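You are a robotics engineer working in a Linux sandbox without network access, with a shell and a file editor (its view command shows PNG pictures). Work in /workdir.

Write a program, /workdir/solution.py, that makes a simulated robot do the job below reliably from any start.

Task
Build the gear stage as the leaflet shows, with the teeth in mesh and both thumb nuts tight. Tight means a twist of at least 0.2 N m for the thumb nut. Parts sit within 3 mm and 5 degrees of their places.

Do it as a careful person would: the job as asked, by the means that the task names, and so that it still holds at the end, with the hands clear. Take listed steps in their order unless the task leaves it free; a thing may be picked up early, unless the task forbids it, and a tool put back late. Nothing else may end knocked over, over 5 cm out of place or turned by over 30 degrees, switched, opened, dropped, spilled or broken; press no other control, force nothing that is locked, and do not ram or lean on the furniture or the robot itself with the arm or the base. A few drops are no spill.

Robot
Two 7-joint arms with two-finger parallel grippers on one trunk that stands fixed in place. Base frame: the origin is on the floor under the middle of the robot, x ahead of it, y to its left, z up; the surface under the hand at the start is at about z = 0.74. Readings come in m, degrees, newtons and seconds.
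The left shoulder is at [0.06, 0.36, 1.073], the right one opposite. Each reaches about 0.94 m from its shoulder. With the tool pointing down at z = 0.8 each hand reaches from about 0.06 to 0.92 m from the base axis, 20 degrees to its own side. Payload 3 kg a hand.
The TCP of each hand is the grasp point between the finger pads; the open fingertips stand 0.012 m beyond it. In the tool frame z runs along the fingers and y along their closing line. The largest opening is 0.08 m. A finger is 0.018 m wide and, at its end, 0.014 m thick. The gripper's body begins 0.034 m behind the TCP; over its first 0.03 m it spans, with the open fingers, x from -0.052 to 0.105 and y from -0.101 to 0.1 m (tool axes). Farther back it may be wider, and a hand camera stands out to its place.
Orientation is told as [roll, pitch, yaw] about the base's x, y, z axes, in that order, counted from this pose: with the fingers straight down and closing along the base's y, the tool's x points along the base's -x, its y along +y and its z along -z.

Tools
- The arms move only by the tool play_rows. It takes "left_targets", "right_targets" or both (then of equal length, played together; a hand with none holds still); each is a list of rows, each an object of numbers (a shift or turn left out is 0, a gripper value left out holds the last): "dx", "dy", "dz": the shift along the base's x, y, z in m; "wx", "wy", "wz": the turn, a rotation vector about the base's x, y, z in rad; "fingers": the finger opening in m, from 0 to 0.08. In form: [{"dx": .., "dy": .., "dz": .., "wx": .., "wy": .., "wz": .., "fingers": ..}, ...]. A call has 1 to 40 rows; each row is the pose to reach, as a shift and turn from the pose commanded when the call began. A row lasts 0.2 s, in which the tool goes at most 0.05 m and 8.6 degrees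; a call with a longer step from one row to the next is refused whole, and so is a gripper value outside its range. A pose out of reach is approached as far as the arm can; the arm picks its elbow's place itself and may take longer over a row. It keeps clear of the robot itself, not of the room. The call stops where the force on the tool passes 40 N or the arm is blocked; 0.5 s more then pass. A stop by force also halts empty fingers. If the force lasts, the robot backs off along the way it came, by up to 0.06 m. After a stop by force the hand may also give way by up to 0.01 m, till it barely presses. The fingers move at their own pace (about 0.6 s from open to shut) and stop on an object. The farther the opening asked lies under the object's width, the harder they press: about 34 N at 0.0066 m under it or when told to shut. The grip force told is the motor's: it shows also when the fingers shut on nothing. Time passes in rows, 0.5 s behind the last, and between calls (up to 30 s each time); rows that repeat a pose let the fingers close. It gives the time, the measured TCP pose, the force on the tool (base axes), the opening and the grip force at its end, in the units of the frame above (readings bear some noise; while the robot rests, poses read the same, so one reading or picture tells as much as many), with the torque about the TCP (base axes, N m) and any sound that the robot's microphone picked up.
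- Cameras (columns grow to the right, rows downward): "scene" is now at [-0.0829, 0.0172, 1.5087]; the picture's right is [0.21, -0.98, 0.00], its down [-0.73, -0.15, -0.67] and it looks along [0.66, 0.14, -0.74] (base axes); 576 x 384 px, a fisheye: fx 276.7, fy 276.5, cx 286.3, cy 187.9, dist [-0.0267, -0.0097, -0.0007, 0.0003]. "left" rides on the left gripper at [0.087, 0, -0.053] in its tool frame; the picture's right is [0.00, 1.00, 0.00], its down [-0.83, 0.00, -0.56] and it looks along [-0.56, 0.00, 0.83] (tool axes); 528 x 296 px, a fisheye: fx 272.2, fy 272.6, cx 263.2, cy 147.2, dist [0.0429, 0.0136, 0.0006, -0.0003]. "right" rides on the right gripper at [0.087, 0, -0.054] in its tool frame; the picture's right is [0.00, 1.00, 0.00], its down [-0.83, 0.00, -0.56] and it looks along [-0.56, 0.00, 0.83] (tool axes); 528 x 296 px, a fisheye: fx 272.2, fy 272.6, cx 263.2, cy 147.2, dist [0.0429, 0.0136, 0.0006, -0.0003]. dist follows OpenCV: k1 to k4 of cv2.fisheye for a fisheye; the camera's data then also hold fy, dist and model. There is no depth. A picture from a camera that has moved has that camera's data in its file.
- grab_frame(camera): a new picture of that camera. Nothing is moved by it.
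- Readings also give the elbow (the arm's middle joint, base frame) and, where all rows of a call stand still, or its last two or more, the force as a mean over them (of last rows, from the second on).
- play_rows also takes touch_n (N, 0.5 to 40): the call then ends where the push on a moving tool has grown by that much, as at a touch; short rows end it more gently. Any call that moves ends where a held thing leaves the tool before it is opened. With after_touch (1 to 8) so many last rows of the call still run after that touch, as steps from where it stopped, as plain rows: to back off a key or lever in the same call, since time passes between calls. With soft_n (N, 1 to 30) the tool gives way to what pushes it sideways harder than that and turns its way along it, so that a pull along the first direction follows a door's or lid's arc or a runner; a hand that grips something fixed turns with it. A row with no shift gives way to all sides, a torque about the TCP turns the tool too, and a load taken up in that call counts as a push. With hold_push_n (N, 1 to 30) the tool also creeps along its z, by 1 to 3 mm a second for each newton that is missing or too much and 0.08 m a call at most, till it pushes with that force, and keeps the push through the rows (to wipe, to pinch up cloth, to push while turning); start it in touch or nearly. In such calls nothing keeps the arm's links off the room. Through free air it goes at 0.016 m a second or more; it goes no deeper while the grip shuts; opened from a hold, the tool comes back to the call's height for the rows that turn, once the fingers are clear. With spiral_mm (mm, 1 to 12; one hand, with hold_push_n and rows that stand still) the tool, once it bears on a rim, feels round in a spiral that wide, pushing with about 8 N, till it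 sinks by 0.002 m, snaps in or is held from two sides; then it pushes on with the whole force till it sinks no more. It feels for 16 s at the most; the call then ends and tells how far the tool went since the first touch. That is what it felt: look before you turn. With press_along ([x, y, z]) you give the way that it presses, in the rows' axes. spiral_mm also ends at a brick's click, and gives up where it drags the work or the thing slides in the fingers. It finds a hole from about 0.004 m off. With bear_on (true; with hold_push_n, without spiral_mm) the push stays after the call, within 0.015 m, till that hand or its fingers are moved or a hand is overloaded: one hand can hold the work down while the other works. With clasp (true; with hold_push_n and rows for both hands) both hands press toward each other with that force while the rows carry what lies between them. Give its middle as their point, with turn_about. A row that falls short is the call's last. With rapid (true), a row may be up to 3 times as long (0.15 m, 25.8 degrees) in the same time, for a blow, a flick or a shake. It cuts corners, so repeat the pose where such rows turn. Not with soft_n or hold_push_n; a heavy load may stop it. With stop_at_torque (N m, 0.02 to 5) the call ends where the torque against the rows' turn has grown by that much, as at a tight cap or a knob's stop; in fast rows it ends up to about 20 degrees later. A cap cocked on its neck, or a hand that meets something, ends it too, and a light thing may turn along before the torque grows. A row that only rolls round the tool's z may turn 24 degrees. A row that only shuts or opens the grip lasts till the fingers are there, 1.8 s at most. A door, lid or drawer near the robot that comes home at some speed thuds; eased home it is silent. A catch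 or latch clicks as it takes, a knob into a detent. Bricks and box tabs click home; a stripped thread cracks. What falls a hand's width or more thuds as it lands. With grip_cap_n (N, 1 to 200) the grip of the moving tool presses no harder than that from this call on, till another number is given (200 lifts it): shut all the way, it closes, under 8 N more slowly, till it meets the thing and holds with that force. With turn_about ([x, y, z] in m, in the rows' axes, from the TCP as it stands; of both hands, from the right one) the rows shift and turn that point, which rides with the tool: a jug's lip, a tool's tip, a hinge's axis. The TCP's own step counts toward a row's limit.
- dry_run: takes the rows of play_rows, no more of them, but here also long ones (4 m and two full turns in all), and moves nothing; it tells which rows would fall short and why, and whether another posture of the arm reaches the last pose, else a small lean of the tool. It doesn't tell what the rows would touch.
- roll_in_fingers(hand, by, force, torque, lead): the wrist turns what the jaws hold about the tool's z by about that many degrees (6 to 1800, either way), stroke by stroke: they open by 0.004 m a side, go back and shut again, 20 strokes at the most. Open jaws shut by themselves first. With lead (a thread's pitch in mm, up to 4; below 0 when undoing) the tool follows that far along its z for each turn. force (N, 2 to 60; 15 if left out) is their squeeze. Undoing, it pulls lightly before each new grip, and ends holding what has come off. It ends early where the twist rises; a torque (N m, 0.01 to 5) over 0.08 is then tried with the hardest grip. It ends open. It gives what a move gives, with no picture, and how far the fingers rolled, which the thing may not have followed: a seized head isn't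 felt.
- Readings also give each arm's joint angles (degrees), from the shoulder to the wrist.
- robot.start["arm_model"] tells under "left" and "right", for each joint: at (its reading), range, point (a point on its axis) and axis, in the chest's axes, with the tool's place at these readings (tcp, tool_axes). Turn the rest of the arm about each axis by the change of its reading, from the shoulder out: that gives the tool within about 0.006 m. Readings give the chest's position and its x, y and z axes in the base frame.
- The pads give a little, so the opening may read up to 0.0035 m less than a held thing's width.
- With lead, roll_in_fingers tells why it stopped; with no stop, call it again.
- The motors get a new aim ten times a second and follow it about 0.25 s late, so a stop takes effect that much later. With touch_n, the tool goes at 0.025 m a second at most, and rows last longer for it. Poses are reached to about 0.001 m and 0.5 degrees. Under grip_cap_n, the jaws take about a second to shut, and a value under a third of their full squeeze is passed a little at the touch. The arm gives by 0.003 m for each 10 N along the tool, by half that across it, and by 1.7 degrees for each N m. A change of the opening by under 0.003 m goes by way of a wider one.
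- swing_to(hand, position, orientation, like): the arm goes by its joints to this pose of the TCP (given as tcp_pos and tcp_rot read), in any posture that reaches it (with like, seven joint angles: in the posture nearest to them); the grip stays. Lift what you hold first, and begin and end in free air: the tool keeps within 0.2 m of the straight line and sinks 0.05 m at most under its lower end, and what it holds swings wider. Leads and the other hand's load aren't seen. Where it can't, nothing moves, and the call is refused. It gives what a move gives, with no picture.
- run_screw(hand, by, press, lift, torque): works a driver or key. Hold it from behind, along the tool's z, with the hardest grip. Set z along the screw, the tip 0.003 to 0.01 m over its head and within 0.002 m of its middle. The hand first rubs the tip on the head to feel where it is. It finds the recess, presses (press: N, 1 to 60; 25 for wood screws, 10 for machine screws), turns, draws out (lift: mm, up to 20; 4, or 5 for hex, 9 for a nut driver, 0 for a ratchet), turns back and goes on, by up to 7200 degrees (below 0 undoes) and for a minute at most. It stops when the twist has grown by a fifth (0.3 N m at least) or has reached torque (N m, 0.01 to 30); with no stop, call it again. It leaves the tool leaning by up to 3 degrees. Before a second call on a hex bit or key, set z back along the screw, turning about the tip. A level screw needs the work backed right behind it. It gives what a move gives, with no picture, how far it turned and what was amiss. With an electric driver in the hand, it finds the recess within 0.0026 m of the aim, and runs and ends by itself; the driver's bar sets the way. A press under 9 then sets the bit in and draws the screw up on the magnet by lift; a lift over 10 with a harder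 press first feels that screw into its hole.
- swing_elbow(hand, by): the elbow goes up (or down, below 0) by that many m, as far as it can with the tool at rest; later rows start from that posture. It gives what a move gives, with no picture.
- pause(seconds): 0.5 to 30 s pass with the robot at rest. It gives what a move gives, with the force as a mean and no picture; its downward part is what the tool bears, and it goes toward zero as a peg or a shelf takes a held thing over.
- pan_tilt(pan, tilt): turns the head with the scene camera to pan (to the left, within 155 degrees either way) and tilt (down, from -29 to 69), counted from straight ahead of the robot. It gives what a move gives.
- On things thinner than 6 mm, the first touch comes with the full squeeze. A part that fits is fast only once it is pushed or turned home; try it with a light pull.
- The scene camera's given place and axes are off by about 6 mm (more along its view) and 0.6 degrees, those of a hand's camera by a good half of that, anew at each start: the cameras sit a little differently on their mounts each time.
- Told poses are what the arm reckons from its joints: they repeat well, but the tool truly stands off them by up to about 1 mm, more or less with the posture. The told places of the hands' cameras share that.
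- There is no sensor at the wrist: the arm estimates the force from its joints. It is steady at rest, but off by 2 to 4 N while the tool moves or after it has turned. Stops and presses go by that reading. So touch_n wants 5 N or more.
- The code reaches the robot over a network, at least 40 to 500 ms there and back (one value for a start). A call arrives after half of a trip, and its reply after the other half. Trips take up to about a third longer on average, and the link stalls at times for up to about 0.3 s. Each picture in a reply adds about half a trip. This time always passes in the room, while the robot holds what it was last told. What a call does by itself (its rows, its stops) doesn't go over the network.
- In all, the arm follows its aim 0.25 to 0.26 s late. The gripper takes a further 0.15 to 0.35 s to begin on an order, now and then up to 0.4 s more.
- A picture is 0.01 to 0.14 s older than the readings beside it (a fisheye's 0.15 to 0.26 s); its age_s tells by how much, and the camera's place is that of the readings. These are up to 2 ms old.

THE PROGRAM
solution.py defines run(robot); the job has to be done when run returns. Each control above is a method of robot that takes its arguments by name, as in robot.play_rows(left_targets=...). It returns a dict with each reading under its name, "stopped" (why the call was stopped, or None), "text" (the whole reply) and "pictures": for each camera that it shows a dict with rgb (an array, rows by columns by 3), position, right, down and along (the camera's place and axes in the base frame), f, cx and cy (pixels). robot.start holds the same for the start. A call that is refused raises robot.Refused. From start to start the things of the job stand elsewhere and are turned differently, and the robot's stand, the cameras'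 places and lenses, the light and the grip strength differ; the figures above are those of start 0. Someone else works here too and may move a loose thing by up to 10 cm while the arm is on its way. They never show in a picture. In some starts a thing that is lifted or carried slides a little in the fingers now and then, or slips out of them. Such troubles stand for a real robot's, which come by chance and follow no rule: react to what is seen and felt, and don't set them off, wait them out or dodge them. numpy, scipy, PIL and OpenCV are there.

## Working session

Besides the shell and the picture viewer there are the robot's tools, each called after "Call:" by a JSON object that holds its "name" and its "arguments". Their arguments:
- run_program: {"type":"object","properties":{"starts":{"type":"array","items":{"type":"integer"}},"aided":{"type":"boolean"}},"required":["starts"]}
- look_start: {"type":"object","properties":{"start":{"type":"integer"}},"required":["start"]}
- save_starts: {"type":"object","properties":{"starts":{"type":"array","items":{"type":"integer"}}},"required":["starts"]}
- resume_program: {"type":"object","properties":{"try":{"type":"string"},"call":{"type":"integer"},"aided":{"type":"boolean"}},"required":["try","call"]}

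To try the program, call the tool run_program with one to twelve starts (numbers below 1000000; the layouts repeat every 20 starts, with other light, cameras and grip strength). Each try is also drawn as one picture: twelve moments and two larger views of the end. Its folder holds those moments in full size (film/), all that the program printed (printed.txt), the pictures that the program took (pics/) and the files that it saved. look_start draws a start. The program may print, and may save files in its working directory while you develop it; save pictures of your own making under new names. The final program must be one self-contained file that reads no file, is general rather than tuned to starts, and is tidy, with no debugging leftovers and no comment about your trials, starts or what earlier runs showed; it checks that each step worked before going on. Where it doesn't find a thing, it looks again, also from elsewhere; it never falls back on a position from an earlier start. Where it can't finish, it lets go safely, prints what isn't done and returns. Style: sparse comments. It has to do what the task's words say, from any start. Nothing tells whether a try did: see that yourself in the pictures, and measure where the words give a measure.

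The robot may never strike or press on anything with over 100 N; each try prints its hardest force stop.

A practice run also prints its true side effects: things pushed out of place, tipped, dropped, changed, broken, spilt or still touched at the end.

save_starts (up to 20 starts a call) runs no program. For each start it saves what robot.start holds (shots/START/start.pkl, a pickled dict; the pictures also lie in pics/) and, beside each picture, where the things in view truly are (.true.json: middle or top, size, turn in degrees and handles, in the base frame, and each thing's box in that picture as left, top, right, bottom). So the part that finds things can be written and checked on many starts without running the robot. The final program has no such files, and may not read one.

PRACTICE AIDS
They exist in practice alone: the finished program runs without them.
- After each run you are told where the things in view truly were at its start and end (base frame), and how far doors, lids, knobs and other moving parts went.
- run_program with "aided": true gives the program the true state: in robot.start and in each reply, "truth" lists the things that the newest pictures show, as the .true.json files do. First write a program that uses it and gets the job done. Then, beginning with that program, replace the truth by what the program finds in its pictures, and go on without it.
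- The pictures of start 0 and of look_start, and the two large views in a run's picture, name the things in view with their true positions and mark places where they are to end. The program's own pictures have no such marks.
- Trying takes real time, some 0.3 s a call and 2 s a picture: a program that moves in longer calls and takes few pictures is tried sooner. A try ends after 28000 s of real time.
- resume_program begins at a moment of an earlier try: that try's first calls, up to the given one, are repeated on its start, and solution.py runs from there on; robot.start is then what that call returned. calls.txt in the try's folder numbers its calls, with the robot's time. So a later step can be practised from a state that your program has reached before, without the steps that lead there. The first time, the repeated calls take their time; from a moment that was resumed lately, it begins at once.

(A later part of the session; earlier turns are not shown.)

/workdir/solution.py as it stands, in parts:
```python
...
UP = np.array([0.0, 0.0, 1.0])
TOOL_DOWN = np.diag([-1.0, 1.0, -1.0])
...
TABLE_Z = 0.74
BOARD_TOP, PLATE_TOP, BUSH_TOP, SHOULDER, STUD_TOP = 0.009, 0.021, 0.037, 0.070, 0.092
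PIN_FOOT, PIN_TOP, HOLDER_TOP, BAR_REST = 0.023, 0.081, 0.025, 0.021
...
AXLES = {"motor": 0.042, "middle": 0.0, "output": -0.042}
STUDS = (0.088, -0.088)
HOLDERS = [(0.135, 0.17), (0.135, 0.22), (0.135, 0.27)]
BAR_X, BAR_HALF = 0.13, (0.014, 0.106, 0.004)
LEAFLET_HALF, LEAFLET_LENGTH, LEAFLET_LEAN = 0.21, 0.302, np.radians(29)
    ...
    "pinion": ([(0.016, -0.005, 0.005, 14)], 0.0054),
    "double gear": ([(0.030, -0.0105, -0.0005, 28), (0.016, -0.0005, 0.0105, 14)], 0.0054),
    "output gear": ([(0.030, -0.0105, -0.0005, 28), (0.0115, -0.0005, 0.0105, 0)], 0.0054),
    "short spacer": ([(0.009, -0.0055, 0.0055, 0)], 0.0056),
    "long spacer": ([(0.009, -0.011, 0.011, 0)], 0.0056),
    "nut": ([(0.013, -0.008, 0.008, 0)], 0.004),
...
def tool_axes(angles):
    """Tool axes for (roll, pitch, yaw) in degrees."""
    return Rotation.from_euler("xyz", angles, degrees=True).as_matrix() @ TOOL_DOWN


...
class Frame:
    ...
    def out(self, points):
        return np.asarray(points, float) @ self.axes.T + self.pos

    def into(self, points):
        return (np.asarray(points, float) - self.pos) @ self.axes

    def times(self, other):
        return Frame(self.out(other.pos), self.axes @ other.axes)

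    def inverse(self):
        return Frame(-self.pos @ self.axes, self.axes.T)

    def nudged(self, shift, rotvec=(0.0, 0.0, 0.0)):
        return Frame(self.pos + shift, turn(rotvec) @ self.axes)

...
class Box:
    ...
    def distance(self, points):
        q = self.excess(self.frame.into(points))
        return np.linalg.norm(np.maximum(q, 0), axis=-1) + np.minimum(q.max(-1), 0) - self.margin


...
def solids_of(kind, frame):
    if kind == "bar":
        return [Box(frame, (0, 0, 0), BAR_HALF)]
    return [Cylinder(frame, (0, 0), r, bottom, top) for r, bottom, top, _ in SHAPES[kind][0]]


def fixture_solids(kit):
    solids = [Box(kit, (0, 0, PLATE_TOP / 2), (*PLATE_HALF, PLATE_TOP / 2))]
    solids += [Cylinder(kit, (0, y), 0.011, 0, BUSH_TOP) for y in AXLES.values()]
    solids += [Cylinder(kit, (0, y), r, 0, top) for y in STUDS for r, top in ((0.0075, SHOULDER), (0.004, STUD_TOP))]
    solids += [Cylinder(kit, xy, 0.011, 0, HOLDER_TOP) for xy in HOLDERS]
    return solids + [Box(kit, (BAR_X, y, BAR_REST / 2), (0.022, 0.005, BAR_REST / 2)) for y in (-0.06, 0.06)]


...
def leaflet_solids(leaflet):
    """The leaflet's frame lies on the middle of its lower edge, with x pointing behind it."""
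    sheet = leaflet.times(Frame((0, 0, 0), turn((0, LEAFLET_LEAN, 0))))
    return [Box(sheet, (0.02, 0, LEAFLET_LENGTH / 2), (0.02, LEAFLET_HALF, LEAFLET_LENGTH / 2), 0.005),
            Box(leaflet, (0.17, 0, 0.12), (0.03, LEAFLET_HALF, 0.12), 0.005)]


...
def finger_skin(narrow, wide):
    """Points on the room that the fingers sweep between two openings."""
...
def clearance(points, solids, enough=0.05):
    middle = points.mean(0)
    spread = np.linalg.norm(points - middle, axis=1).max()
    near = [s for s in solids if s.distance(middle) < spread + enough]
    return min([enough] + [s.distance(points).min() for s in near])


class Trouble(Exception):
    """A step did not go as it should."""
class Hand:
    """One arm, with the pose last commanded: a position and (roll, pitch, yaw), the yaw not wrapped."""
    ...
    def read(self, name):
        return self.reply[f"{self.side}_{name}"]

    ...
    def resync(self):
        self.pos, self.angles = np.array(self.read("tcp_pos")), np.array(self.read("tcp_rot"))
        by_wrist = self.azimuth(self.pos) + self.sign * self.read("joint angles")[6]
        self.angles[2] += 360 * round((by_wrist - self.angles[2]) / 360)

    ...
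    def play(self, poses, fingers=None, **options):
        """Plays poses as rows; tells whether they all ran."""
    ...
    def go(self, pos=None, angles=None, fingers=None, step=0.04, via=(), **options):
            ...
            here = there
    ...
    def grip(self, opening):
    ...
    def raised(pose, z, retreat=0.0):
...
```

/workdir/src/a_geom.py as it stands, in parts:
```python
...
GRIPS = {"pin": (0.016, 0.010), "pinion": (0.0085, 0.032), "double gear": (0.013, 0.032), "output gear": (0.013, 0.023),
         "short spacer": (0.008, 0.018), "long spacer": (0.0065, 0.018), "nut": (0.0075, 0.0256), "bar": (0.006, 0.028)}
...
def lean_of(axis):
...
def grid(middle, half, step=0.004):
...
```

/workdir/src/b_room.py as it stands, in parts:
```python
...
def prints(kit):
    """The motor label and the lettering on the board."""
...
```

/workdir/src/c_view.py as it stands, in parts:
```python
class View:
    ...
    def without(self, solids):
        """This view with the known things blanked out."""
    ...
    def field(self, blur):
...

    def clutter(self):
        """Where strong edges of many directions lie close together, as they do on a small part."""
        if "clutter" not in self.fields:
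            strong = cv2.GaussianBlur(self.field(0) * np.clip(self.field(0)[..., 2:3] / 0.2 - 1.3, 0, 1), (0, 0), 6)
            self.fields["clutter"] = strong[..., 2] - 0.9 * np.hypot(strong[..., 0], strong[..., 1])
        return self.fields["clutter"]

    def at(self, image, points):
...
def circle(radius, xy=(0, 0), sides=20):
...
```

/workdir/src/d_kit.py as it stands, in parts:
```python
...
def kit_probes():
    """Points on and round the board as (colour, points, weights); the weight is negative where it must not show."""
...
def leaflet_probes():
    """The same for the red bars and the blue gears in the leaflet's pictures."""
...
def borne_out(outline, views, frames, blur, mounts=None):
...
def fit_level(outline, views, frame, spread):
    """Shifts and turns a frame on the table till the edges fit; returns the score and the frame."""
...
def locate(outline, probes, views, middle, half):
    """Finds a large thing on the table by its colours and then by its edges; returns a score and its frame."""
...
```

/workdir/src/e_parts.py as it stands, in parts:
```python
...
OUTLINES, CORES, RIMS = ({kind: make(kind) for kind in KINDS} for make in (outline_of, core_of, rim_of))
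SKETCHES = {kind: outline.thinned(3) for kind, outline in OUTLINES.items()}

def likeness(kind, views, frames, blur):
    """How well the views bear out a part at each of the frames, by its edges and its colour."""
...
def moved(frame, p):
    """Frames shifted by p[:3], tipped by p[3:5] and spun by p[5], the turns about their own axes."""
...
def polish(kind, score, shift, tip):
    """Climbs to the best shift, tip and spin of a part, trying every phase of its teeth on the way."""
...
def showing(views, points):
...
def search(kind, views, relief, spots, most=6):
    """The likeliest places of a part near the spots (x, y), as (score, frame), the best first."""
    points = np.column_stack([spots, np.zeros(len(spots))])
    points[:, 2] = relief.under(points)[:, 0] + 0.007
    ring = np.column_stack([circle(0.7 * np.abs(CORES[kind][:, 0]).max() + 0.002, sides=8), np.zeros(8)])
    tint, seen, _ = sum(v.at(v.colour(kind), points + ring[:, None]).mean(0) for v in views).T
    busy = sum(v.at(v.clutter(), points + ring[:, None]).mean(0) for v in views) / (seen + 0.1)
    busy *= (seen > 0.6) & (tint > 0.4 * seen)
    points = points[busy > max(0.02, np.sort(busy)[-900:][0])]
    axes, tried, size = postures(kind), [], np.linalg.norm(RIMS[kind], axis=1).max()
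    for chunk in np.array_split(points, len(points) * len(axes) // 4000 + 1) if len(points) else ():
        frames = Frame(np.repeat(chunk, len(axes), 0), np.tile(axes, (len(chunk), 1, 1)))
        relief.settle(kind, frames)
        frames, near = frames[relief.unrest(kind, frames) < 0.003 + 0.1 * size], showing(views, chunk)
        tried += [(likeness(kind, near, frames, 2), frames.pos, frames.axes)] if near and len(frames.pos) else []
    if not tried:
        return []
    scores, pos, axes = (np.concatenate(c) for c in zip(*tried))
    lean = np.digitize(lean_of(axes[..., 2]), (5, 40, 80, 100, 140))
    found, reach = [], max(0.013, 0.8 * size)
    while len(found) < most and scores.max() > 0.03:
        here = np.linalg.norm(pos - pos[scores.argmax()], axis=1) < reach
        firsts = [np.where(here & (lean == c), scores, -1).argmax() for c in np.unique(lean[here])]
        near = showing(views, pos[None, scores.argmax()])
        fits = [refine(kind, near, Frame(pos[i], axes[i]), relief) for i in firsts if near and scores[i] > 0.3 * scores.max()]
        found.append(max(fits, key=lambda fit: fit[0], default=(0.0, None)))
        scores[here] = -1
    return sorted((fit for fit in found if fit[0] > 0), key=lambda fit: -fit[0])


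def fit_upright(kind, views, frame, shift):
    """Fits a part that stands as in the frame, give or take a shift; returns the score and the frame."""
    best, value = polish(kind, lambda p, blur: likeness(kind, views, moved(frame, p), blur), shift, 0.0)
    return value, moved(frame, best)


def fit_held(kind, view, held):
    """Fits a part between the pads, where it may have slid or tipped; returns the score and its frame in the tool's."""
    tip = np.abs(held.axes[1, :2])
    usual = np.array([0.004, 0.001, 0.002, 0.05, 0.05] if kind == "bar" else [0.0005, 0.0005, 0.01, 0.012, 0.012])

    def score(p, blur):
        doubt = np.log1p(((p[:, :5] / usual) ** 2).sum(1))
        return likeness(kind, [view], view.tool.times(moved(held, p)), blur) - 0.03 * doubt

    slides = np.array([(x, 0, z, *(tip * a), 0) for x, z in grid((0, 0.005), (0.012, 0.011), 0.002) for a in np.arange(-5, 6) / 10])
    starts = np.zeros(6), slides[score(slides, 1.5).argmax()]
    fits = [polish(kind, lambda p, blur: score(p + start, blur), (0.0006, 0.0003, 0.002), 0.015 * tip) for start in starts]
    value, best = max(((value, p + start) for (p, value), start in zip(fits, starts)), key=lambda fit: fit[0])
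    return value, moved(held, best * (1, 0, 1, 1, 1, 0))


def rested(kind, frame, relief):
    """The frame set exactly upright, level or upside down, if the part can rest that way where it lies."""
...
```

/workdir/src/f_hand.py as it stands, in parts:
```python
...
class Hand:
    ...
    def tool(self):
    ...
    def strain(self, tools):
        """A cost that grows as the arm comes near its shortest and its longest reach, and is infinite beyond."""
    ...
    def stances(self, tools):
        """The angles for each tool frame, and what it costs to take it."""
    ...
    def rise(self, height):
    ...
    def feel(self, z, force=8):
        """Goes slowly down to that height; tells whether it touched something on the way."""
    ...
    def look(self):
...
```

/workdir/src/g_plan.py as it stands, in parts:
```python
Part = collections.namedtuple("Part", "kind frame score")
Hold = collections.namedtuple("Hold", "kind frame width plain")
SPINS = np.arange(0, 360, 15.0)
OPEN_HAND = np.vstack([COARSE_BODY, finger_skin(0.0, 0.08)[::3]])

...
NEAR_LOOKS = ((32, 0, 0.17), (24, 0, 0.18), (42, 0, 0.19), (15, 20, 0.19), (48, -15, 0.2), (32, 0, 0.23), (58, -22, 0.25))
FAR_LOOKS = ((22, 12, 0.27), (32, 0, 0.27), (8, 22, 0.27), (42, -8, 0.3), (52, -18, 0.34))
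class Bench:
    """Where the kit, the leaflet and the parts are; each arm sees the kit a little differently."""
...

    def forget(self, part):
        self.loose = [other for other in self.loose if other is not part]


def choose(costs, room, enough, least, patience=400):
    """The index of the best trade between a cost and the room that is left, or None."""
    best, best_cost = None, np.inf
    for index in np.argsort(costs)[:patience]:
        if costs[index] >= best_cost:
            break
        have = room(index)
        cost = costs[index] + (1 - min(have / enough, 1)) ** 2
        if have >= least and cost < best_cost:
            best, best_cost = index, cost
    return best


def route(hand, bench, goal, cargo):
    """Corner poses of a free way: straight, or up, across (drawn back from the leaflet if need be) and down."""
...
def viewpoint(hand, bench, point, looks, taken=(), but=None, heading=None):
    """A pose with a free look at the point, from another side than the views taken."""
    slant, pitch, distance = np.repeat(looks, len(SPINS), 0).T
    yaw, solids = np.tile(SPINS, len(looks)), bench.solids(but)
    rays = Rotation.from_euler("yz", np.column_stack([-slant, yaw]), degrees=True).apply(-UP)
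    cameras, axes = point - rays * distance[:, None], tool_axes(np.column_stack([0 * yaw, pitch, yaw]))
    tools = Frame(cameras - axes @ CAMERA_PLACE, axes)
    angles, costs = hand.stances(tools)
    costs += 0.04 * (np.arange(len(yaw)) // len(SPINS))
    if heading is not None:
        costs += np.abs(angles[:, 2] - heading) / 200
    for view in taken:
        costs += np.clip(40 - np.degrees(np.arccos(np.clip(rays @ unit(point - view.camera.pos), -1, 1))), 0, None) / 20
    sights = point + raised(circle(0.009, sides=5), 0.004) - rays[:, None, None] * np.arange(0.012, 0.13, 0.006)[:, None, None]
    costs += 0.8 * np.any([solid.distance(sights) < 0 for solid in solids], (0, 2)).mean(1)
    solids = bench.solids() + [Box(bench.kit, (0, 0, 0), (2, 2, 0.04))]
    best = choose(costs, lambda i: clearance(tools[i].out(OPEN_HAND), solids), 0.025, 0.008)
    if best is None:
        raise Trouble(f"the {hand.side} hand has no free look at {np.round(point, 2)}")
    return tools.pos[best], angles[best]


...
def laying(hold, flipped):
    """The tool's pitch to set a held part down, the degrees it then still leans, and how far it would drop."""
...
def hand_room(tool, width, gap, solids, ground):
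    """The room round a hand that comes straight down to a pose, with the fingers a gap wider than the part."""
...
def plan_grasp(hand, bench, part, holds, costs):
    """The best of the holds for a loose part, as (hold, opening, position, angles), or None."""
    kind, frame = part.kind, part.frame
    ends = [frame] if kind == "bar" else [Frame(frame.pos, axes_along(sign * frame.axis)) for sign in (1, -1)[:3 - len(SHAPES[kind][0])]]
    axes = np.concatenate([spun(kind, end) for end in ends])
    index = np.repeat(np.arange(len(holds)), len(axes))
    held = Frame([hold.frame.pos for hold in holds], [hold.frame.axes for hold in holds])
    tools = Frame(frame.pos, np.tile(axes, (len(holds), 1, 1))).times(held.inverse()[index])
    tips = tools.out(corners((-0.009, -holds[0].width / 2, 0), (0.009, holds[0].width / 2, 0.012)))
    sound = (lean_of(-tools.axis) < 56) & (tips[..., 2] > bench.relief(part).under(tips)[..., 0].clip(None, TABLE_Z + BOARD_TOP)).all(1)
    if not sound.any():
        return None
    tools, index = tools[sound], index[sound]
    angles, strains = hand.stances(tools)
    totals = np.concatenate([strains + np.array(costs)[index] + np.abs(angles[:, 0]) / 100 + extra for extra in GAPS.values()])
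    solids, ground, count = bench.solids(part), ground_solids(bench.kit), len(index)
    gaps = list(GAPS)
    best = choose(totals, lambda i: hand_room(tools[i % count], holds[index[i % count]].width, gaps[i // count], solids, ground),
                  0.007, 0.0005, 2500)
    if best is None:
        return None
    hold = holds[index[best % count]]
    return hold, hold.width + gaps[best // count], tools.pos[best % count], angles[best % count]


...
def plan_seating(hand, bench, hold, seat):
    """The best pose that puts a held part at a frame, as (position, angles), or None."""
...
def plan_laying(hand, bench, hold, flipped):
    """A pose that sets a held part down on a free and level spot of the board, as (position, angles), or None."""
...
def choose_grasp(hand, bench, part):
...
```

```bash
cd /workdir && python3 - <<'E'
s=open('src/g_plan.py').read()
s=s.replace('''Hold = collections.namedtuple("Hold", "kind frame width plain")
''','''Hold = collections.namedtuple("Hold", "kind frame width plain")
Grasp = collections.namedtuple("Grasp", "cost hold opening pose")
''')
s=s.replace('''    """The index of the best trade between a cost and the room that is left, or None."""''','''    """The index of the best trade between a cost and the room that is left (or None), and what it costs in all."""''')
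s=s.replace('''            best, best_cost = index, cost
    return best
''','''            best, best_cost = index, cost
    return best, best_cost
''')
s=s.replace("    best = choose(costs,","    best, _ = choose(costs,")
s=s.replace('''    best = choose(totals, lambda i: hand_room(tools[i % count], holds[index[i % count]].width, gaps[i // count], solids, ground),
                  0.007, 0.0005, 2500)''','''    best, cost = choose(totals, lambda i: hand_room(tools[i % count], holds[0].width, gaps[i // count], solids, ground),
                        0.007, 0.0005, 2500)''')
s=s.replace("    return hold, hold.width + gaps[best // count], tools.pos[best % count], angles[best % count]","    return Grasp(cost, hold, hold.width + gaps[best // count], (tools.pos[best % count], angles[best % count]))")
s=s.replace("The best of the holds for a loose part, as (hold, opening, position, angles), or None.","The best grasp of a loose part with one of the holds, or None.")
s+='''

def way_out(bench, hold, tool):
    """A small step aside that lets a part just gripped rise clear of what stands next to it."""
    points = tool.out(np.vstack([hold.frame.out(RIMS[hold.kind]), finger_skin(hold.width, hold.width)]))
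    solids = [solid for solid in bench.solids() if solid.distance(points).min() > -0.003]
    steps = np.vstack([np.zeros(3), raised(circle(0.004, sides=8), 0.001)])
    room = [min(clearance(points + step + rise * UP, solids, 0.003) for rise in (0.003, 0.009, 0.015, 0.025)) for step in steps]
    return steps[np.argmax(room)] if max(room) > room[0] + 0.001 else steps[0]
'''
open('src/g_plan.py','w').write(s)
s=open('src/e_parts.py').read()
a=s.index("def fit_upright"); b=s.index("def fit_held")
s=s[:a]+'''def fit_standing(kind, views, frame):
    """Fits a part that stands on or in a socket, at the frame or somewhat above; returns the score and the frame."""
    rises = np.outer(np.arange(0, 0.015, 0.001), np.eye(6)[2])
    starts = rises[[0, likeness(kind, views, moved(frame, rises), 1.5).argmax()]]

    def score(p, blur):
        return likeness(kind, views, moved(frame, p), blur) - 0.01 * ((p[:, :3] / (0.001, 0.001, 0.006)) ** 2).sum(1)

    value, best = best_polish(kind, score, starts, (0.0008, 0.0008, 0.0012), 0.0)
    return value, moved(frame, best)


def best_polish(kind, score, starts, shift, tip):
    fits = [polish(kind, lambda p, blur: score(p + start, blur), shift, tip) for start in starts]
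    return max(((value, p + start) for (p, value), start in zip(fits, starts)), key=lambda fit: fit[0])


'''+s[b:]
s=s.replace('''    fits = [polish(kind, lambda p, blur: score(p + start, blur), (0.0006, 0.0003, 0.002), 0.015 * tip) for start in starts]
    value, best = max(((value, p + start) for (p, value), start in zip(fits, starts)), key=lambda fit: fit[0])
''','''    value, best = best_polish(kind, score, starts, (0.0006, 0.0003, 0.002), 0.015 * tip)
''')
s=s.replace('''    busy = sum(v.at(v.clutter(), points + ring[:, None]).mean(0) for v in views) / (seen + 0.1)
''','''    busy = sum(v.at(v.clutter(kind in ("pin", "bar")), points + ring[:, None]).mean(0) for v in views) / (seen + 0.1)
''')
s=s.replace("0.7 * np.abs(CORES[kind][:, 0]).max() + 0.002","0.7 * np.abs(CORES[kind][:, 0]).max() + 0.003")
s=s.replace('''SKETCHES = {''','''HALVES = {kind: rim[:, 2].max() for kind, rim in RIMS.items()}
SKETCHES = {''')
open('src/e_parts.py','w').write(s)
s=open('src/c_view.py').read()
a=s.index("    def clutter"); b=s.index("    def at(")
s=s[:a]+'''    def clutter(self, straight):
        """Where strong edges lie close together: of many directions as on a round part, or straight ones too."""
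        strong = cv2.GaussianBlur(self.field(0) * np.clip(self.field(0)[..., 2:3] / 0.2 - 1.3, 0, 1), (0, 0), 6)
        return strong[..., 2] - (0 if straight else 0.9 * np.hypot(strong[..., 0], strong[..., 1]))

'''+s[b:]
open('src/c_view.py','w').write(s)
E
cat > src/h_job.py <<'E'


def seat_of(kind, xy, foot):
    return Frame((*xy, foot + HALVES[kind]))


# The leaflet's steps: a kind of part, the places along the plate that take one, and the height of its foot there.
STEPS = [(kind, [seat_of(kind, (0, y), foot) for y in places]) for kind, places, foot in (
    ("pin", AXLES.values(), PIN_FOOT),
    ("pinion", [AXLES["motor"]], BUSH_TOP), ("short spacer", [AXLES["output"]], BUSH_TOP),
    ("double gear", [AXLES["middle"]], BUSH_TOP), ("output gear", [AXLES["output"]], BUSH_TOP + 0.011),
    ("long spacer", [AXLES["motor"]], BUSH_TOP + 0.010), ("short spacer", [AXLES["middle"]], BUSH_TOP + 0.021),
    ("bar", [0.0], SHOULDER), ("nut", STUDS, SHOULDER + 0.008))]
HOLDER_SEATS = [seat_of("pin", xy, BOARD_TOP) for xy in HOLDERS]
THREAD, THREAD_PITCH, NUT_TORQUE = 0.007, 1.25, 0.35
SEEN = 0.22


def family(kind):
    return ("long spacer", "short spacer") if "spacer" in kind else (kind,)


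class Crew:
    """Both arms: one works while the other waits at its side."""

    def __init__(self, robot):
        self.robot, self.hands = robot, [Hand(robot, side) for side in ("left", "right")]
        self.hand, self.out, self.kits, self.bench, self.hold = None, list(self.hands), {}, None, None

    def use(self, hand):
        self.park(but=hand)
        self.hand, self.out, self.bench.kit = hand, [hand], self.kits[hand]

    def park(self, but=None):
        for self.hand in [hand for hand in self.out if hand is not but]:
            self.travel((0.42, 0.62 * self.hand.sign, 1.04), (0, 0, 0))
            self.out.remove(self.hand)

    def nearest(self, point):
        return min(self.hands, key=lambda hand: (hand.strain(Frame(point, TOOL_DOWN)) + 0.1 * (hand is not self.hand),
                                                 np.linalg.norm(point - hand.shoulder)))

    def holding(self):
        return self.hold is not None and -0.0045 < self.hand.read("opening") - self.hold.width < 0.002

    def check(self, done, what):
        if self.hold and not self.holding():
            raise Trouble(f"the {self.hold.kind} is not in the fingers")
        if not done:
            raise Trouble(f"{what}: {self.hand.reply['stopped'] or 'out of reach'}")

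    def travel(self, pos, angles, fingers=None):
        hand, goal = self.hand, (np.array(pos, float), np.array(angles, float))
        cargo = [self.hold.frame.out(RIMS[self.hold.kind])] if self.hold else []
        done = hand.go(*goal, via=route(hand, self.bench, goal, cargo), fingers=fingers)
        if not done and (self.holding() or not self.hold):
            hand.failed.append(goal)
        self.check(done, "the way was not free")

    def lift(self):
        """Straight up, till the hand and what it holds are above the studs."""
        points = np.vstack([OPEN_HAND] + ([self.hold.frame.out(RIMS[self.hold.kind])] if self.hold else []))
        height = TABLE_Z + STUD_TOP + 0.02 - self.hand.tool.out(points)[:, 2].min()
        self.check(height < 0.002 or self.hand.rise(height), "the lift was stopped")

    def let_go(self):
        self.hand.grip(self.hand.read("opening") + 0.011)
        self.hold = None

    def look_at(self, point, looks, taken=(), **options):
        for _ in range(3):
            pose = viewpoint(self.hand, self.bench, point, looks, taken, **options)
            try:
                self.travel(*pose, fingers=0.08)
                return self.hand.look()
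            except Trouble as trouble:
                print(trouble)
                self.lift()
        raise Trouble(f"no look at {np.round(point, 2)}")

    def shift_kit(self, kit):
        change = kit.times(self.bench.kit.inverse())
        self.kits = {hand: change.times(old) for hand, old in self.kits.items()}
        self.bench.kit = kit


class Finder(Crew):
    """Finds the kit, the leaflet and the parts."""

    def __init__(self, robot):
        super().__init__(robot)
        self.hints = []

    def find_kit(self):
        views = []
        for x, pitch in ((0.42, 5), (0.52, -5), (0.36, 15)):
            for hand in self.hands:
                hand.go((x, 0.25 * hand.sign, 1.1), (0, pitch, 0), fingers=0.08, via=[(np.append(hand.pos[:2], 1.08), None)])
            views += [hand.look() for hand in self.hands]
            kit_score, kit = locate(KIT_OUTLINE, kit_probes(), views, (0.52, 0), (0.2, 0.3))
            leaflet_score, leaflet = locate(LEAFLET_OUTLINE, leaflet_probes(), views, kit.out((0.31, 0, 0)), (0.12, 0.3))
            if kit_score > 0.65 and leaflet_score > 0.4:
                self.bench, self.kits = Bench(kit, leaflet), dict.fromkeys(self.hands, kit)
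                return
        raise Trouble("the kit and its leaflet were not found")

    def overview(self, heading):
        """Views of this hand's half of the table."""
        sign = self.hand.sign
        points = self.bench.kit.out([(x, y * sign, BOARD_TOP) for x, y in ((-0.04, 0.3), (0.2, 0.3), (0.2, 0.09), (-0.04, 0.09))])
        return [self.look_at(point, FAR_LOOKS, heading=heading * sign) for point in points]

    def calibrate(self, views):
        plate = self.bench.kit.out((0, 0, PLATE_TOP))
        around = [self.look_at(plate, ((30, 0, 0.2),), heading=self.hand.sign * yaw) for yaw in (30, -45, -120, -195)]
        score, self.kits[self.hand] = calibrate(views + around, self.bench.kit)
        if score < 0.3:
            raise Trouble("the gear plate is not clearly seen")
        for view in views:
            view.fields.clear()

    def take_stock(self):
        self.find_kit()
        views = []
        for hand in self.hands[::-1]:
            self.use(hand)
            views += self.overview(0)
            self.calibrate(views[-4:])
        bench = self.bench
        bench.kit = self.kits[self.hand]
        bench.leaflet = fit_level(LEAFLET_OUTLINE, views[1:3] + views[5:7], bench.leaflet, 0.004)[1]
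        self.note([Part("pin", bench.kit.times(seat), 1.0) for seat in HOLDER_SEATS], 3)
        self.note([Part("bar", bench.kit.times(seat_of("bar", (BAR_X, 0), BAR_REST)), 1.0)], 1)
        spots = self.table_spots()
        spots = spots[fixture_solids(bench.kit)[0].distance(raised(spots, TABLE_Z + 0.01)) > 0.005]
        for kind, count in (("output gear", 1), ("double gear", 1), ("pinion", 1), ("short spacer", 3), ("nut", 2)):
            self.note(self.scan(kind, views, spots, count + 2), count)

    def table_spots(self):
        spots = raised(grid(self.bench.kit.out((0.07, 0, 0)), (0.28, 0.52)), TABLE_Z + 0.015)
        local = self.bench.leaflet.into(spots)
        reached = np.isfinite([hand.strain(Frame(spots + (shift, 0, 0), TOOL_DOWN)) for hand in self.hands for shift in (0, -0.08)])
        return spots[((local[:, 0] < 0) | (np.abs(local[:, 1]) > LEAFLET_HALF)) & reached.any(0), :2]

    def note(self, parts, count):
        """Keeps all as hints, and the likely ones as things in the way."""
        self.hints = parts + self.hints
        self.bench.loose += [part for rank, part in enumerate(parts) if rank < count or part.score > SEEN]

    def forget(self, part):
        self.hints = [other for other in self.hints if other is not part]
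        self.bench.loose = [other for other in self.bench.loose if other is not part]

    def sockets(self, kind):
        """The frames, in the kit's, where a part of that kind could stand in a hole or on a pin or stud."""
        def stack(y):
            return [(name, seat) for name, seat in self.bench.built if abs(seat.pos[1] - y) < 0.001]

        if kind == "pin":
            return HOLDER_SEATS + [seat for seat in STEPS[0][1] if not stack(seat.pos[1])]
        if kind == "bar":
            return STEPS[-2][1]
        if kind == "nut":
            return [seat for seat in STEPS[-1][1] if not stack(seat.pos[1])]
        feet = {y: max([BUSH_TOP] + [seat.pos[2] + HALVES[name] for name, seat in stack(y) if name != "pin"]) for y in AXLES.values()}
        return [seat_of(kind, (0, y), foot) for y, foot in {**feet, **dict.fromkeys(STUDS, SHOULDER)}.items()]

    def scan(self, kind, views, spots, most, close=False):
        """New parts of the kind's family near the spots, the likeliest first."""
        bench = self.bench
        relief, found = bench.relief(), []
        others = [] if close else fixture_solids(bench.kit)[1:] + prints(bench.kit) + leaflet_solids(bench.leaflet)[:1] + bench.parts()
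        masked = [view.without(others) for view in views]
        for name in family(kind):
            found += [Part(name, rested(name, frame, relief), score) for score, frame in search(name, masked, relief, spots, most)]
            for frame in map(bench.kit.times, self.sockets(name)):
                near = showing(views, frame.pos[None])
                taken = any(np.linalg.norm(part.frame.pos - frame.pos) < 0.01 for part in bench.loose)
                if near and not taken and np.linalg.norm(spots - frame.pos[:2], axis=1).min() < 0.005:
                    score, frame = fit_standing(name, near, frame)
                    found += [Part(name, frame, score + 0.05)] if score > SEEN - 0.05 else []
        parts = []
        for part in sorted(found, key=lambda part: -part.score):
            if all(np.linalg.norm(part.frame.pos - other.frame.pos) > 0.015 for other in parts):
                parts.append(part)
        return parts[:most]

    def look_around(self, kind, point):
        point = np.append(point[:2], TABLE_Z + 0.015)
        self.use(self.nearest(point))
        views = [self.look_at(point, FAR_LOOKS)]
        views.append(self.look_at(point, FAR_LOOKS, views))
        spots = self.table_spots()
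        self.note(self.scan(kind, views, spots[np.linalg.norm(spots - point[:2], axis=1) < 0.14], 2), 0)

    def survey(self, kind, heading):
        views = []
        for hand in sorted(self.hands, key=lambda hand: hand is not self.hand):
            self.use(hand)
            views += self.overview(heading)
        self.note(self.scan(kind, views, self.table_spots(), 3), 0)

    def inspect(self, hint, hand):
        """The part that close looks from two sides show at the hint, or None."""
        self.use(hand)
        views, point = [], hint.frame.pos
        for _ in range(4):
            views.append(self.look_at(point, NEAR_LOOKS, views, but=hint))
            if len(views) > 1:
                self.forget(hint)
                parts = self.scan(hint.kind, views[-2:], grid(point, 0.018, 0.003), 1, close=True)
                if not parts or parts[0].score < 0.1:
                    return None
                if parts[0].score > SEEN + 0.05 and self.shows(parts[0], views[-1]):
                    self.note(parts, 1)
                    return parts[0]
        return None

    @staticmethod
    def shows(part, view):
        return fit_standing(part.kind, [view], part.frame)[0] > 0.1

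    def find(self, kind):
        """A part of that kind, seen from close by the hand now in use, and a grasp for it."""
        checked = []
        for heading in (None, 0, -60, 50):
            if heading is not None:
                self.survey(kind, heading)
            while hints := [part for part in self.hints if part.kind in family(kind) and part not in checked]:
                hint = min(hints, key=lambda part: part.kind != kind)
                expected = hint in self.bench.loose
                part = self.inspect(hint, self.nearest(hint.frame.pos))
                if part is None and expected:
                    self.look_around(kind, hint.frame.pos)
                elif part and part.kind == kind:
                    return part
                checked.append(part)
        raise Missing(f"no {kind} was found")


class Missing(Exception):
    """The job cannot go on."""


class Builder(Finder):
    """Picks the parts up and puts them in their places."""

    def pick(self, part, grasp):
        hand, (pos, angles) = self.hand, grasp.pose
        self.travel(pos + 0.07 * UP, angles, fingers=grasp.opening)
        self.check(hand.go(pos + 0.03 * UP, step=0.02), "the way down was not free")
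        if hand.feel(pos[2]):
            hand.rise(0.0007)
            if hand.pos[2] > pos[2] + 0.003:
                hand.failed.append(grasp.pose)
                raise Trouble(f"the fingers met something above the {part.kind}")
        hand.grip(0.0)
        self.forget(part)
        self.hold = grasp.hold
        self.check(True, "")
        step = way_out(self.bench, self.hold, hand.tool)
        self.check(not step.any() or hand.go(hand.pos + step), "the part is caught")
        self.lift()

    def reckon(self, view):
        """Updates the hold by a view of the fingers."""
        score, frame = fit_held(self.hold.kind, view, self.hold.frame)
        if score > 0.1:
            self.hold = self.hold._replace(frame=frame)

    def follow_kit(self, view):
        held = solids_of(self.hold.kind, view.tool.times(self.hold.frame))
        views, kit = [view.without(self.bench.parts() + held)], self.bench.kit
        score, fit = fit_level(KIT_OUTLINE, views, kit, 0.003)
        if score > 0.3 and score > borne_out(KIT_OUTLINE, views, kit[None], 0)[0] + 0.2:
            self.shift_kit(fit)

    def insert(self, seat, mouth):
        """Lowers the held part till it stands at the seat; at the height of the mouth its hole or its foot must find its way."""
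        hand, kind, first = self.hand, self.hold.kind, self.hold
        pose = plan_seating(hand, self.bench, first, self.bench.kit.times(seat))
        if pose is None:
            raise Trouble(f"the {kind} cannot be put in as it is held")
        depth = mouth - (seat.pos[2] - HALVES[kind])
        self.travel(pose[0] + (depth + 0.022) * UP, pose[1])
        view = hand.look()
        self.reckon(view)
        self.follow_kit(view)
        goal = self.bench.kit.times(seat)
        axes = goal.times(Frame((0, 0, 0), self.bench.kit.axes.T @ tool_axes(pose[1]) @ first.frame.axes)).axes @ self.hold.frame.axes.T
        angles = hand.stances(Frame([pose[0]], [axes]))[0][0]
        pos, lowest = goal.pos - axes @ self.hold.frame.pos, (goal.pos - axes @ first.frame.pos)[2]
        self.check(hand.go(pos + (depth + 0.008) * UP, angles, step=0.01), "the way down was not free")
        searches = 0
        for _ in range(12):
            hand.feel(min(lowest, pos[2]) - 0.003)
            self.check(True, "")
            if hand.tool.out(self.hold.frame.pos)[2] > goal.pos[2] + 0.002:
                self.reckon(hand.look())
            short = hand.tool.out(self.hold.frame.pos)[2] - goal.pos[2]
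            if short < 0.002:
                return
            if "gear" in kind and short < 0.013:
                hand.rise(0.0025)
                hand.go(angles=hand.angles + (0, 0, 2.2))
            elif searches < 2:
                searches += 1
                hand.play([(hand.pos, hand.angles)] * 3, hold_push_n=10, spiral_mm=2 + 2 * searches, press_along=[0, 0, -1])
            else:
                break
        raise Trouble(f"the {kind} stops {short * 1000:.0f} mm above its place")

    def lay_down(self):
        """Sets the held part down where it can be gripped anew from above."""
        hand, hold, bench = self.hand, self.hold, self.bench
        if hold.kind == "pin":
            seats = [seat for seat in HOLDER_SEATS if clearance(bench.kit.out([seat.pos]), bench.parts()) > 0.01]
            seats = [seat for seat in seats if plan_seating(hand, bench, hold, bench.kit.times(seat))]
            if seats:
                self.insert(seats[0], HOLDER_TOP)
                return self.leave(bench.kit.out(seats[0].pos))
        pose = plan_laying(hand, bench, hold, laying(hold, True)[1] < laying(hold, False)[1] - 20)
        if pose is None:
            raise Missing(f"there is no room to set the {hold.kind} down")
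        self.travel(pose[0] + 0.06 * UP, pose[1])
        self.check(hand.go(pose[0] + 0.016 * UP, step=0.02), "the way down was not free")
        hand.feel(pose[0][2] - 0.003, force=6)
        self.leave(hand.tool.out(hold.frame.pos))

    def leave(self, pos):
        kind = self.hold.kind
        self.let_go()
        self.note([Part(kind, Frame(pos), 1.0)], 1)
        self.lift()

    def screw(self, seat):
        """Turns the nut that stands on the stud until it is tight."""
        hand = self.hand
        lowest = TABLE_Z + seat.pos[2] + GRIPS["nut"][0] - 0.003
        for _ in range(5):
            hand.reply = self.robot.roll_in_fingers(hand=hand.side, by=900, force=15, torque=NUT_TORQUE, lead=THREAD_PITCH)
            hand.resync()
            if "rose to the torque" in hand.reply["text"]:
                return
            if hand.pos[2] < lowest:
                break
        raise Trouble("the nut does not get tight")

    def seated(self, kind, seat):
        """Whether a look, or one more from another side, shows the part at its seat."""
        goal, views = self.bench.kit.times(seat), [self.hand.look()]
        for _ in range(3):
            score, frame = fit_standing(kind, views, goal)
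            if score > 0.12 and np.linalg.norm(frame.pos - goal.pos) < 0.0025:
                return True
            views.append(self.look_at(goal.pos, NEAR_LOOKS, views))
        return False

    def attempt(self, kind, seats):
        """Fetches a part and brings it nearer to its place; returns the seat if it is now there."""
        part, kit = self.find(kind), self.bench.kit
        seat = min(seats, key=lambda seat: np.linalg.norm(kit.out(seat.pos) - part.frame.pos))
        off = kit.into(part.frame.pos) - seat.pos
        if np.linalg.norm(off) < 0.0025 and kind != "nut":
            self.forget(part)
            return seat
        grasp = self.grasp_for(part)
        if grasp is None:
            return None
        self.pick(part, grasp)
        upright = lean_of(part.frame.axis) < 1
        if not (grasp.hold.plain and (upright or "spacer" not in kind and kind != "nut")):
            return self.lay_down()
        mouth = BUSH_TOP if kind == "pin" else STUD_TOP if kind in ("bar", "nut") else PIN_TOP
        self.insert(seat.nudged([0, 0, THREAD * (kind == "nut"), 0, 0, 0]), mouth)
        self.let_go()
        if kind == "nut":
            self.hand.go(np.append(self.hand.pos[:2], TABLE_Z + seat.pos[2] + THREAD + GRIPS["nut"][0]))
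            self.screw(seat)
        self.lift()
        if not self.seated(kind, seat):
            self.look_around(kind, kit.out(seat.pos))
            raise Trouble(f"the {kind} is not seen in its place")
        return seat

    def grasp_for(self, part):
        grasp = choose_grasp(self.hand, self.bench, part)
        if grasp is None:
            raise Trouble(f"the {part.kind} cannot be gripped where it lies")
        return grasp

    def recover(self):
        """Leaves the hand empty and clear, and looks for what it has lost."""
        if self.holding():
            self.lift()
            return self.lay_down()
        lost, place = self.hold, self.hand.pos
        if lost:
            self.let_go()
        self.lift()
        if lost:
            self.look_around(lost.kind, place)

    def build(self):
        self.take_stock()
        for kind, seats in STEPS:
            seats, upset = list(seats), False
            for _ in range(8 + 2 * len(seats)):
                try:
                    seat = self.recover() if upset else self.attempt(kind, seats)
                    upset = False
                except Trouble as trouble:
                    print(f"{kind}: {trouble}")
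                    seat, upset = None, True
                if seat:
                    self.bench.built.append((kind, seat))
                    seats.remove(seat)
                if not seats:
                    break
            else:
                raise Missing(f"the {kind} would not go in its place")

    def finish(self):
        if self.hold:
            self.let_go()
        if self.bench:
            self.lift()
            self.park()


def run(robot):
    builder = Builder(robot)
    try:
        builder.build()
        print("The gear stage is built.")
    except (Missing, Trouble, robot.Refused) as problem:
        print(f"Not done: {problem}.")
    builder.finish()
E
sed -i '/^    def forget(self, part):$/,+1{/self.loose = /d}' src/g_plan.py && python3 - <<'E'
s=open('/workdir/src/g_plan.py').read()
s=s.replace("\n    def forget(self, part):\n","")
open('/workdir/src/g_plan.py','w').write(s)
E
cat > devhook.py <<'E'


import pickle, time, traceback, resource
LOG, PICS = open("log.txt", "w"), []
def log(*a):
    print(*[np.round(x, 4) if isinstance(x, (np.ndarray, float, np.floating)) else x for x in a], file=LOG, flush=True)
np.set_printoptions(suppress=True, linewidth=200)
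TRUTH, NAMES = {}, {'pinion': 'brass pinion', 'nut': 'thumb nut', 'pin': 'axle pin', 'bar': 'bridge bar'}
def truth_of(kind, pos):
    T = [t for t in TRUTH.get('now') or [] if t['name'] == NAMES.get(kind, kind)]
    if not T: return ''
    t = min(T, key=lambda t: np.linalg.norm(t['centre'] - pos))
    return 'err %s tilt %s' % (np.round((pos - t['centre']) * 1e3, 1), t['tilt'])
class Spy:
    def __init__(s, r): s.r, s.start, s.Refused, s.n, s.t, s.last = r, r.start, r.Refused, 0, 0, r.start
    def __getattr__(s, name):
        def call(**k):
            s.n += 1; out = getattr(s.r, name)(**k); s.t = out.get('t', s.t)
            if name == 'grab_frame':
                TRUTH['now'] = out.get('truth'); side = k['camera']
                PICS.append(('%d' % s.n, side, out['pictures'][side], out.get('truth'), {a: b for a, b in s.last.items() if a not in ('pictures', 'text', 'truth', 'arm_model')}))
                log('   #%d pic %d %s' % (s.n, len(PICS) - 1, side))
            else:
                s.last = out; side = k.get('hand') or ('left' if 'left_targets' in k else 'right')
                opts = {a: b for a, b in k.items() if 'targets' not in a}; extra = [l for l in out['text'].split('\n') if not l.startswith(('t:', 'left_', 'right_', 'chest', 'head'))]
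                log('   #%d t%.0f' % (s.n, s.t), side[0], opts or '', *[out[side + '_' + a] for a in ('tcp_pos', 'tcp_rot', 'opening', 'ft_force')], 'q3', out[side + '_joint angles'][2], ' | '.join(extra)[:400])
            return out
        return call
def spy(owner, name, show):
    f = owner[name] if isinstance(owner, dict) else getattr(owner, name)
    def g(*a, **k):
        t = time.process_time(); r = f(*a, **k); log(name.upper(), *show(r, *a), 'cpu %.1f' % (time.process_time() - t)); return r
    owner.__setitem__(name, g) if isinstance(owner, dict) else setattr(owner, name, g)
def pt(p): return '%s %.2f %s lean %.0f %s' % (p.kind, p.score, np.round(p.frame.pos, 4), lean_of(p.frame.axis), truth_of(p.kind, p.frame.pos))
GL = globals()
spy(GL, 'locate', lambda r, *a: (r[0], r[1].pos, r[1].yaw))
spy(GL, 'calibrate', lambda r, v, k: (r[0], r[1].pos, r[1].yaw, 'mount', (v[0].eye.mount.pos - v[0].eye.told.pos) * 1e3, truth_of('gear plate', r[1].pos), MOUNTS.__setitem__(len(MOUNTS), (v[0].eye.mount.pos, v[0].eye.mount.axes, r[1].pos, r[1].axes))))
MOUNTS = {}
spy(Finder, 'scan', lambda r, s, kind, *a: (kind, *['\n      ' + pt(p) for p in r]))
spy(GL, 'choose_grasp', lambda g, h, b, p: (h.side, p.kind) + ((g.cost, g.hold.plain, g.hold.frame.pos, g.opening, *g.pose) if g else (None,)))
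spy(GL, 'fit_held', lambda r, kind, v, h: (kind, r[0], (r[1].pos - h.pos) * 1e3, 'tip %.1f' % np.degrees(np.arccos(min(1, r[1].axis @ h.axis))), truth_of(kind, v.tool.out(r[1].pos))))
spy(GL, 'fit_standing', lambda r, kind, v, f: (kind, len(v), r[0], (r[1].pos - f.pos) * 1e3, truth_of(kind, r[1].pos)))
_follow = Builder.follow_kit
def follow(s, view):
    views, kit = [view.without(s.bench.parts() + solids_of(s.hold.kind, view.tool.times(s.hold.frame)))], s.bench.kit
    score, fit = fit_level(KIT_OUTLINE, views, kit, 0.003)
    log('KIT', score, float(borne_out(KIT_OUTLINE, views, kit[None], 0)[0]), (fit.pos - kit.pos) * 1e3, fit.yaw - kit.yaw); _follow(s, view)
Builder.follow_kit = follow
_attempt = Builder.attempt
def attempt(s, kind, seats):
    log('ATTEMPT', kind, 't', s.robot.t)
    try: r = _attempt(s, kind, seats)
    except Trouble as e: log('TROUBLE', kind, e); raise
    log('DONE' if r else 'AGAIN', kind); return r
Builder.attempt = attempt
_run = run
def run(robot):
    r = Spy(robot)
    try: _run(r)
    except Exception: log(traceback.format_exc()); print(traceback.format_exc()[-600:])
    print('t %.0f calls %d pics %d cpu %.0f mem %d' % (r.t, r.n, len(PICS), time.process_time(), resource.getrusage(0).ru_maxrss // 1024))
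    pickle.dump((PICS, MOUNTS), open('log.pkl', 'wb'))
E
cat > build.sh <<'E'
#!/bin/bash
cd /workdir; cat src/*.py > solution.py; [ "$1" = final ] || cat devhook.py $@ >> solution.py; python3 -c "import ast;ast.parse(open('solution.py').read())"; python3 -m pyflakes solution.py 2>/dev/null | head; wc -l solution.py
E
chmod +x build.sh; ./build.sh; df -h /workdir | tail -1; du -sh runs
```

```text
1548 solution.py
/dev/vda        252G  2.3G   79G   3% /
871M	runs
```

Call:
{"name": "run_program", "arguments": {"starts": [44], "aided": true}}

```text
start 44: the program ran to its end; ended at 1021 s after 348 calls; force stops 4, the hardest at 40 N; side effects: none; picture: runs/011_start44/film.png
truly, at the start (base frame, m): axle pin middle [0.54, 0.09, 0.778], turned -90.0 degrees; axle pin middle [0.54, 0.14, 0.778], turned -90.0 degrees; axle pin middle [0.54, 0.19, 0.778], turned -90.0 degrees; brass pinion middle [0.432, -0.242, 0.754], turned -80.0 degrees; double gear middle [0.448, 0.251, 0.757], turned 164.0 degrees; output gear middle [0.48, -0.418, 0.756], turned -19.0 degrees; short spacer middle [0.285, -0.128, 0.745], turned 63.0 degrees; short spacer middle [0.492, -0.181, 0.754], turned 102.0 degrees; long spacer middle [0.627, 0.183, 0.751], turned 68.0 degrees; bridge bar middle [0.535, -0.08, 0.765], turned -90.0 degrees; thumb nut middle [0.327, -0.177, 0.757], turned -179.0 degrees; thumb nut middle [0.572, -0.22, 0.757], turned -7.0 degrees; gear stage leaflet middle [0.725, -0.202, 0.873], turned -88.0 degrees; gear plate middle [0.405, -0.08, 0.79], turned -90.0 degrees; gear kit board middle [0.455, -0.08, 0.754], turned -90.0 degrees
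truly, at the end (base frame, m): axle pin middle [0.405, -0.038, 0.792], turned -91.0 degrees; axle pin middle [0.405, -0.08, 0.792], turned -118.0 degrees; axle pin middle [0.404, -0.123, 0.792], turned -91.0 degrees; brass pinion middle [0.405, -0.038, 0.782], turned -92.0 degrees; double gear middle [0.405, -0.08, 0.787], turned 167.0 degrees; output gear middle [0.404, -0.123, 0.798], turned -14.0 degrees; short spacer middle [0.405, -0.08, 0.803], turned 83.0 degrees; long spacer middle [0.405, -0.038, 0.798], turned 67.0 degrees; bridge bar middle [0.405, -0.081, 0.814], turned -91.0 degrees; thumb nut middle [0.404, -0.168, 0.826], turned 164.0 degrees; thumb nut middle [0.435, -0.262, 0.757], turned -76.0 degrees
nut: the nut does not get tight
nut: the nut stops 9 mm above its place
nut: the nut stops 9 mm above its place
nut: the nut is not in the fingers
nut: the nut is not in the fingers
nut: the nut stops 10 mm above its place
Not done: the nut would not go in its place.
t 1021 calls 348 pics 91 cpu 53 mem 486
```

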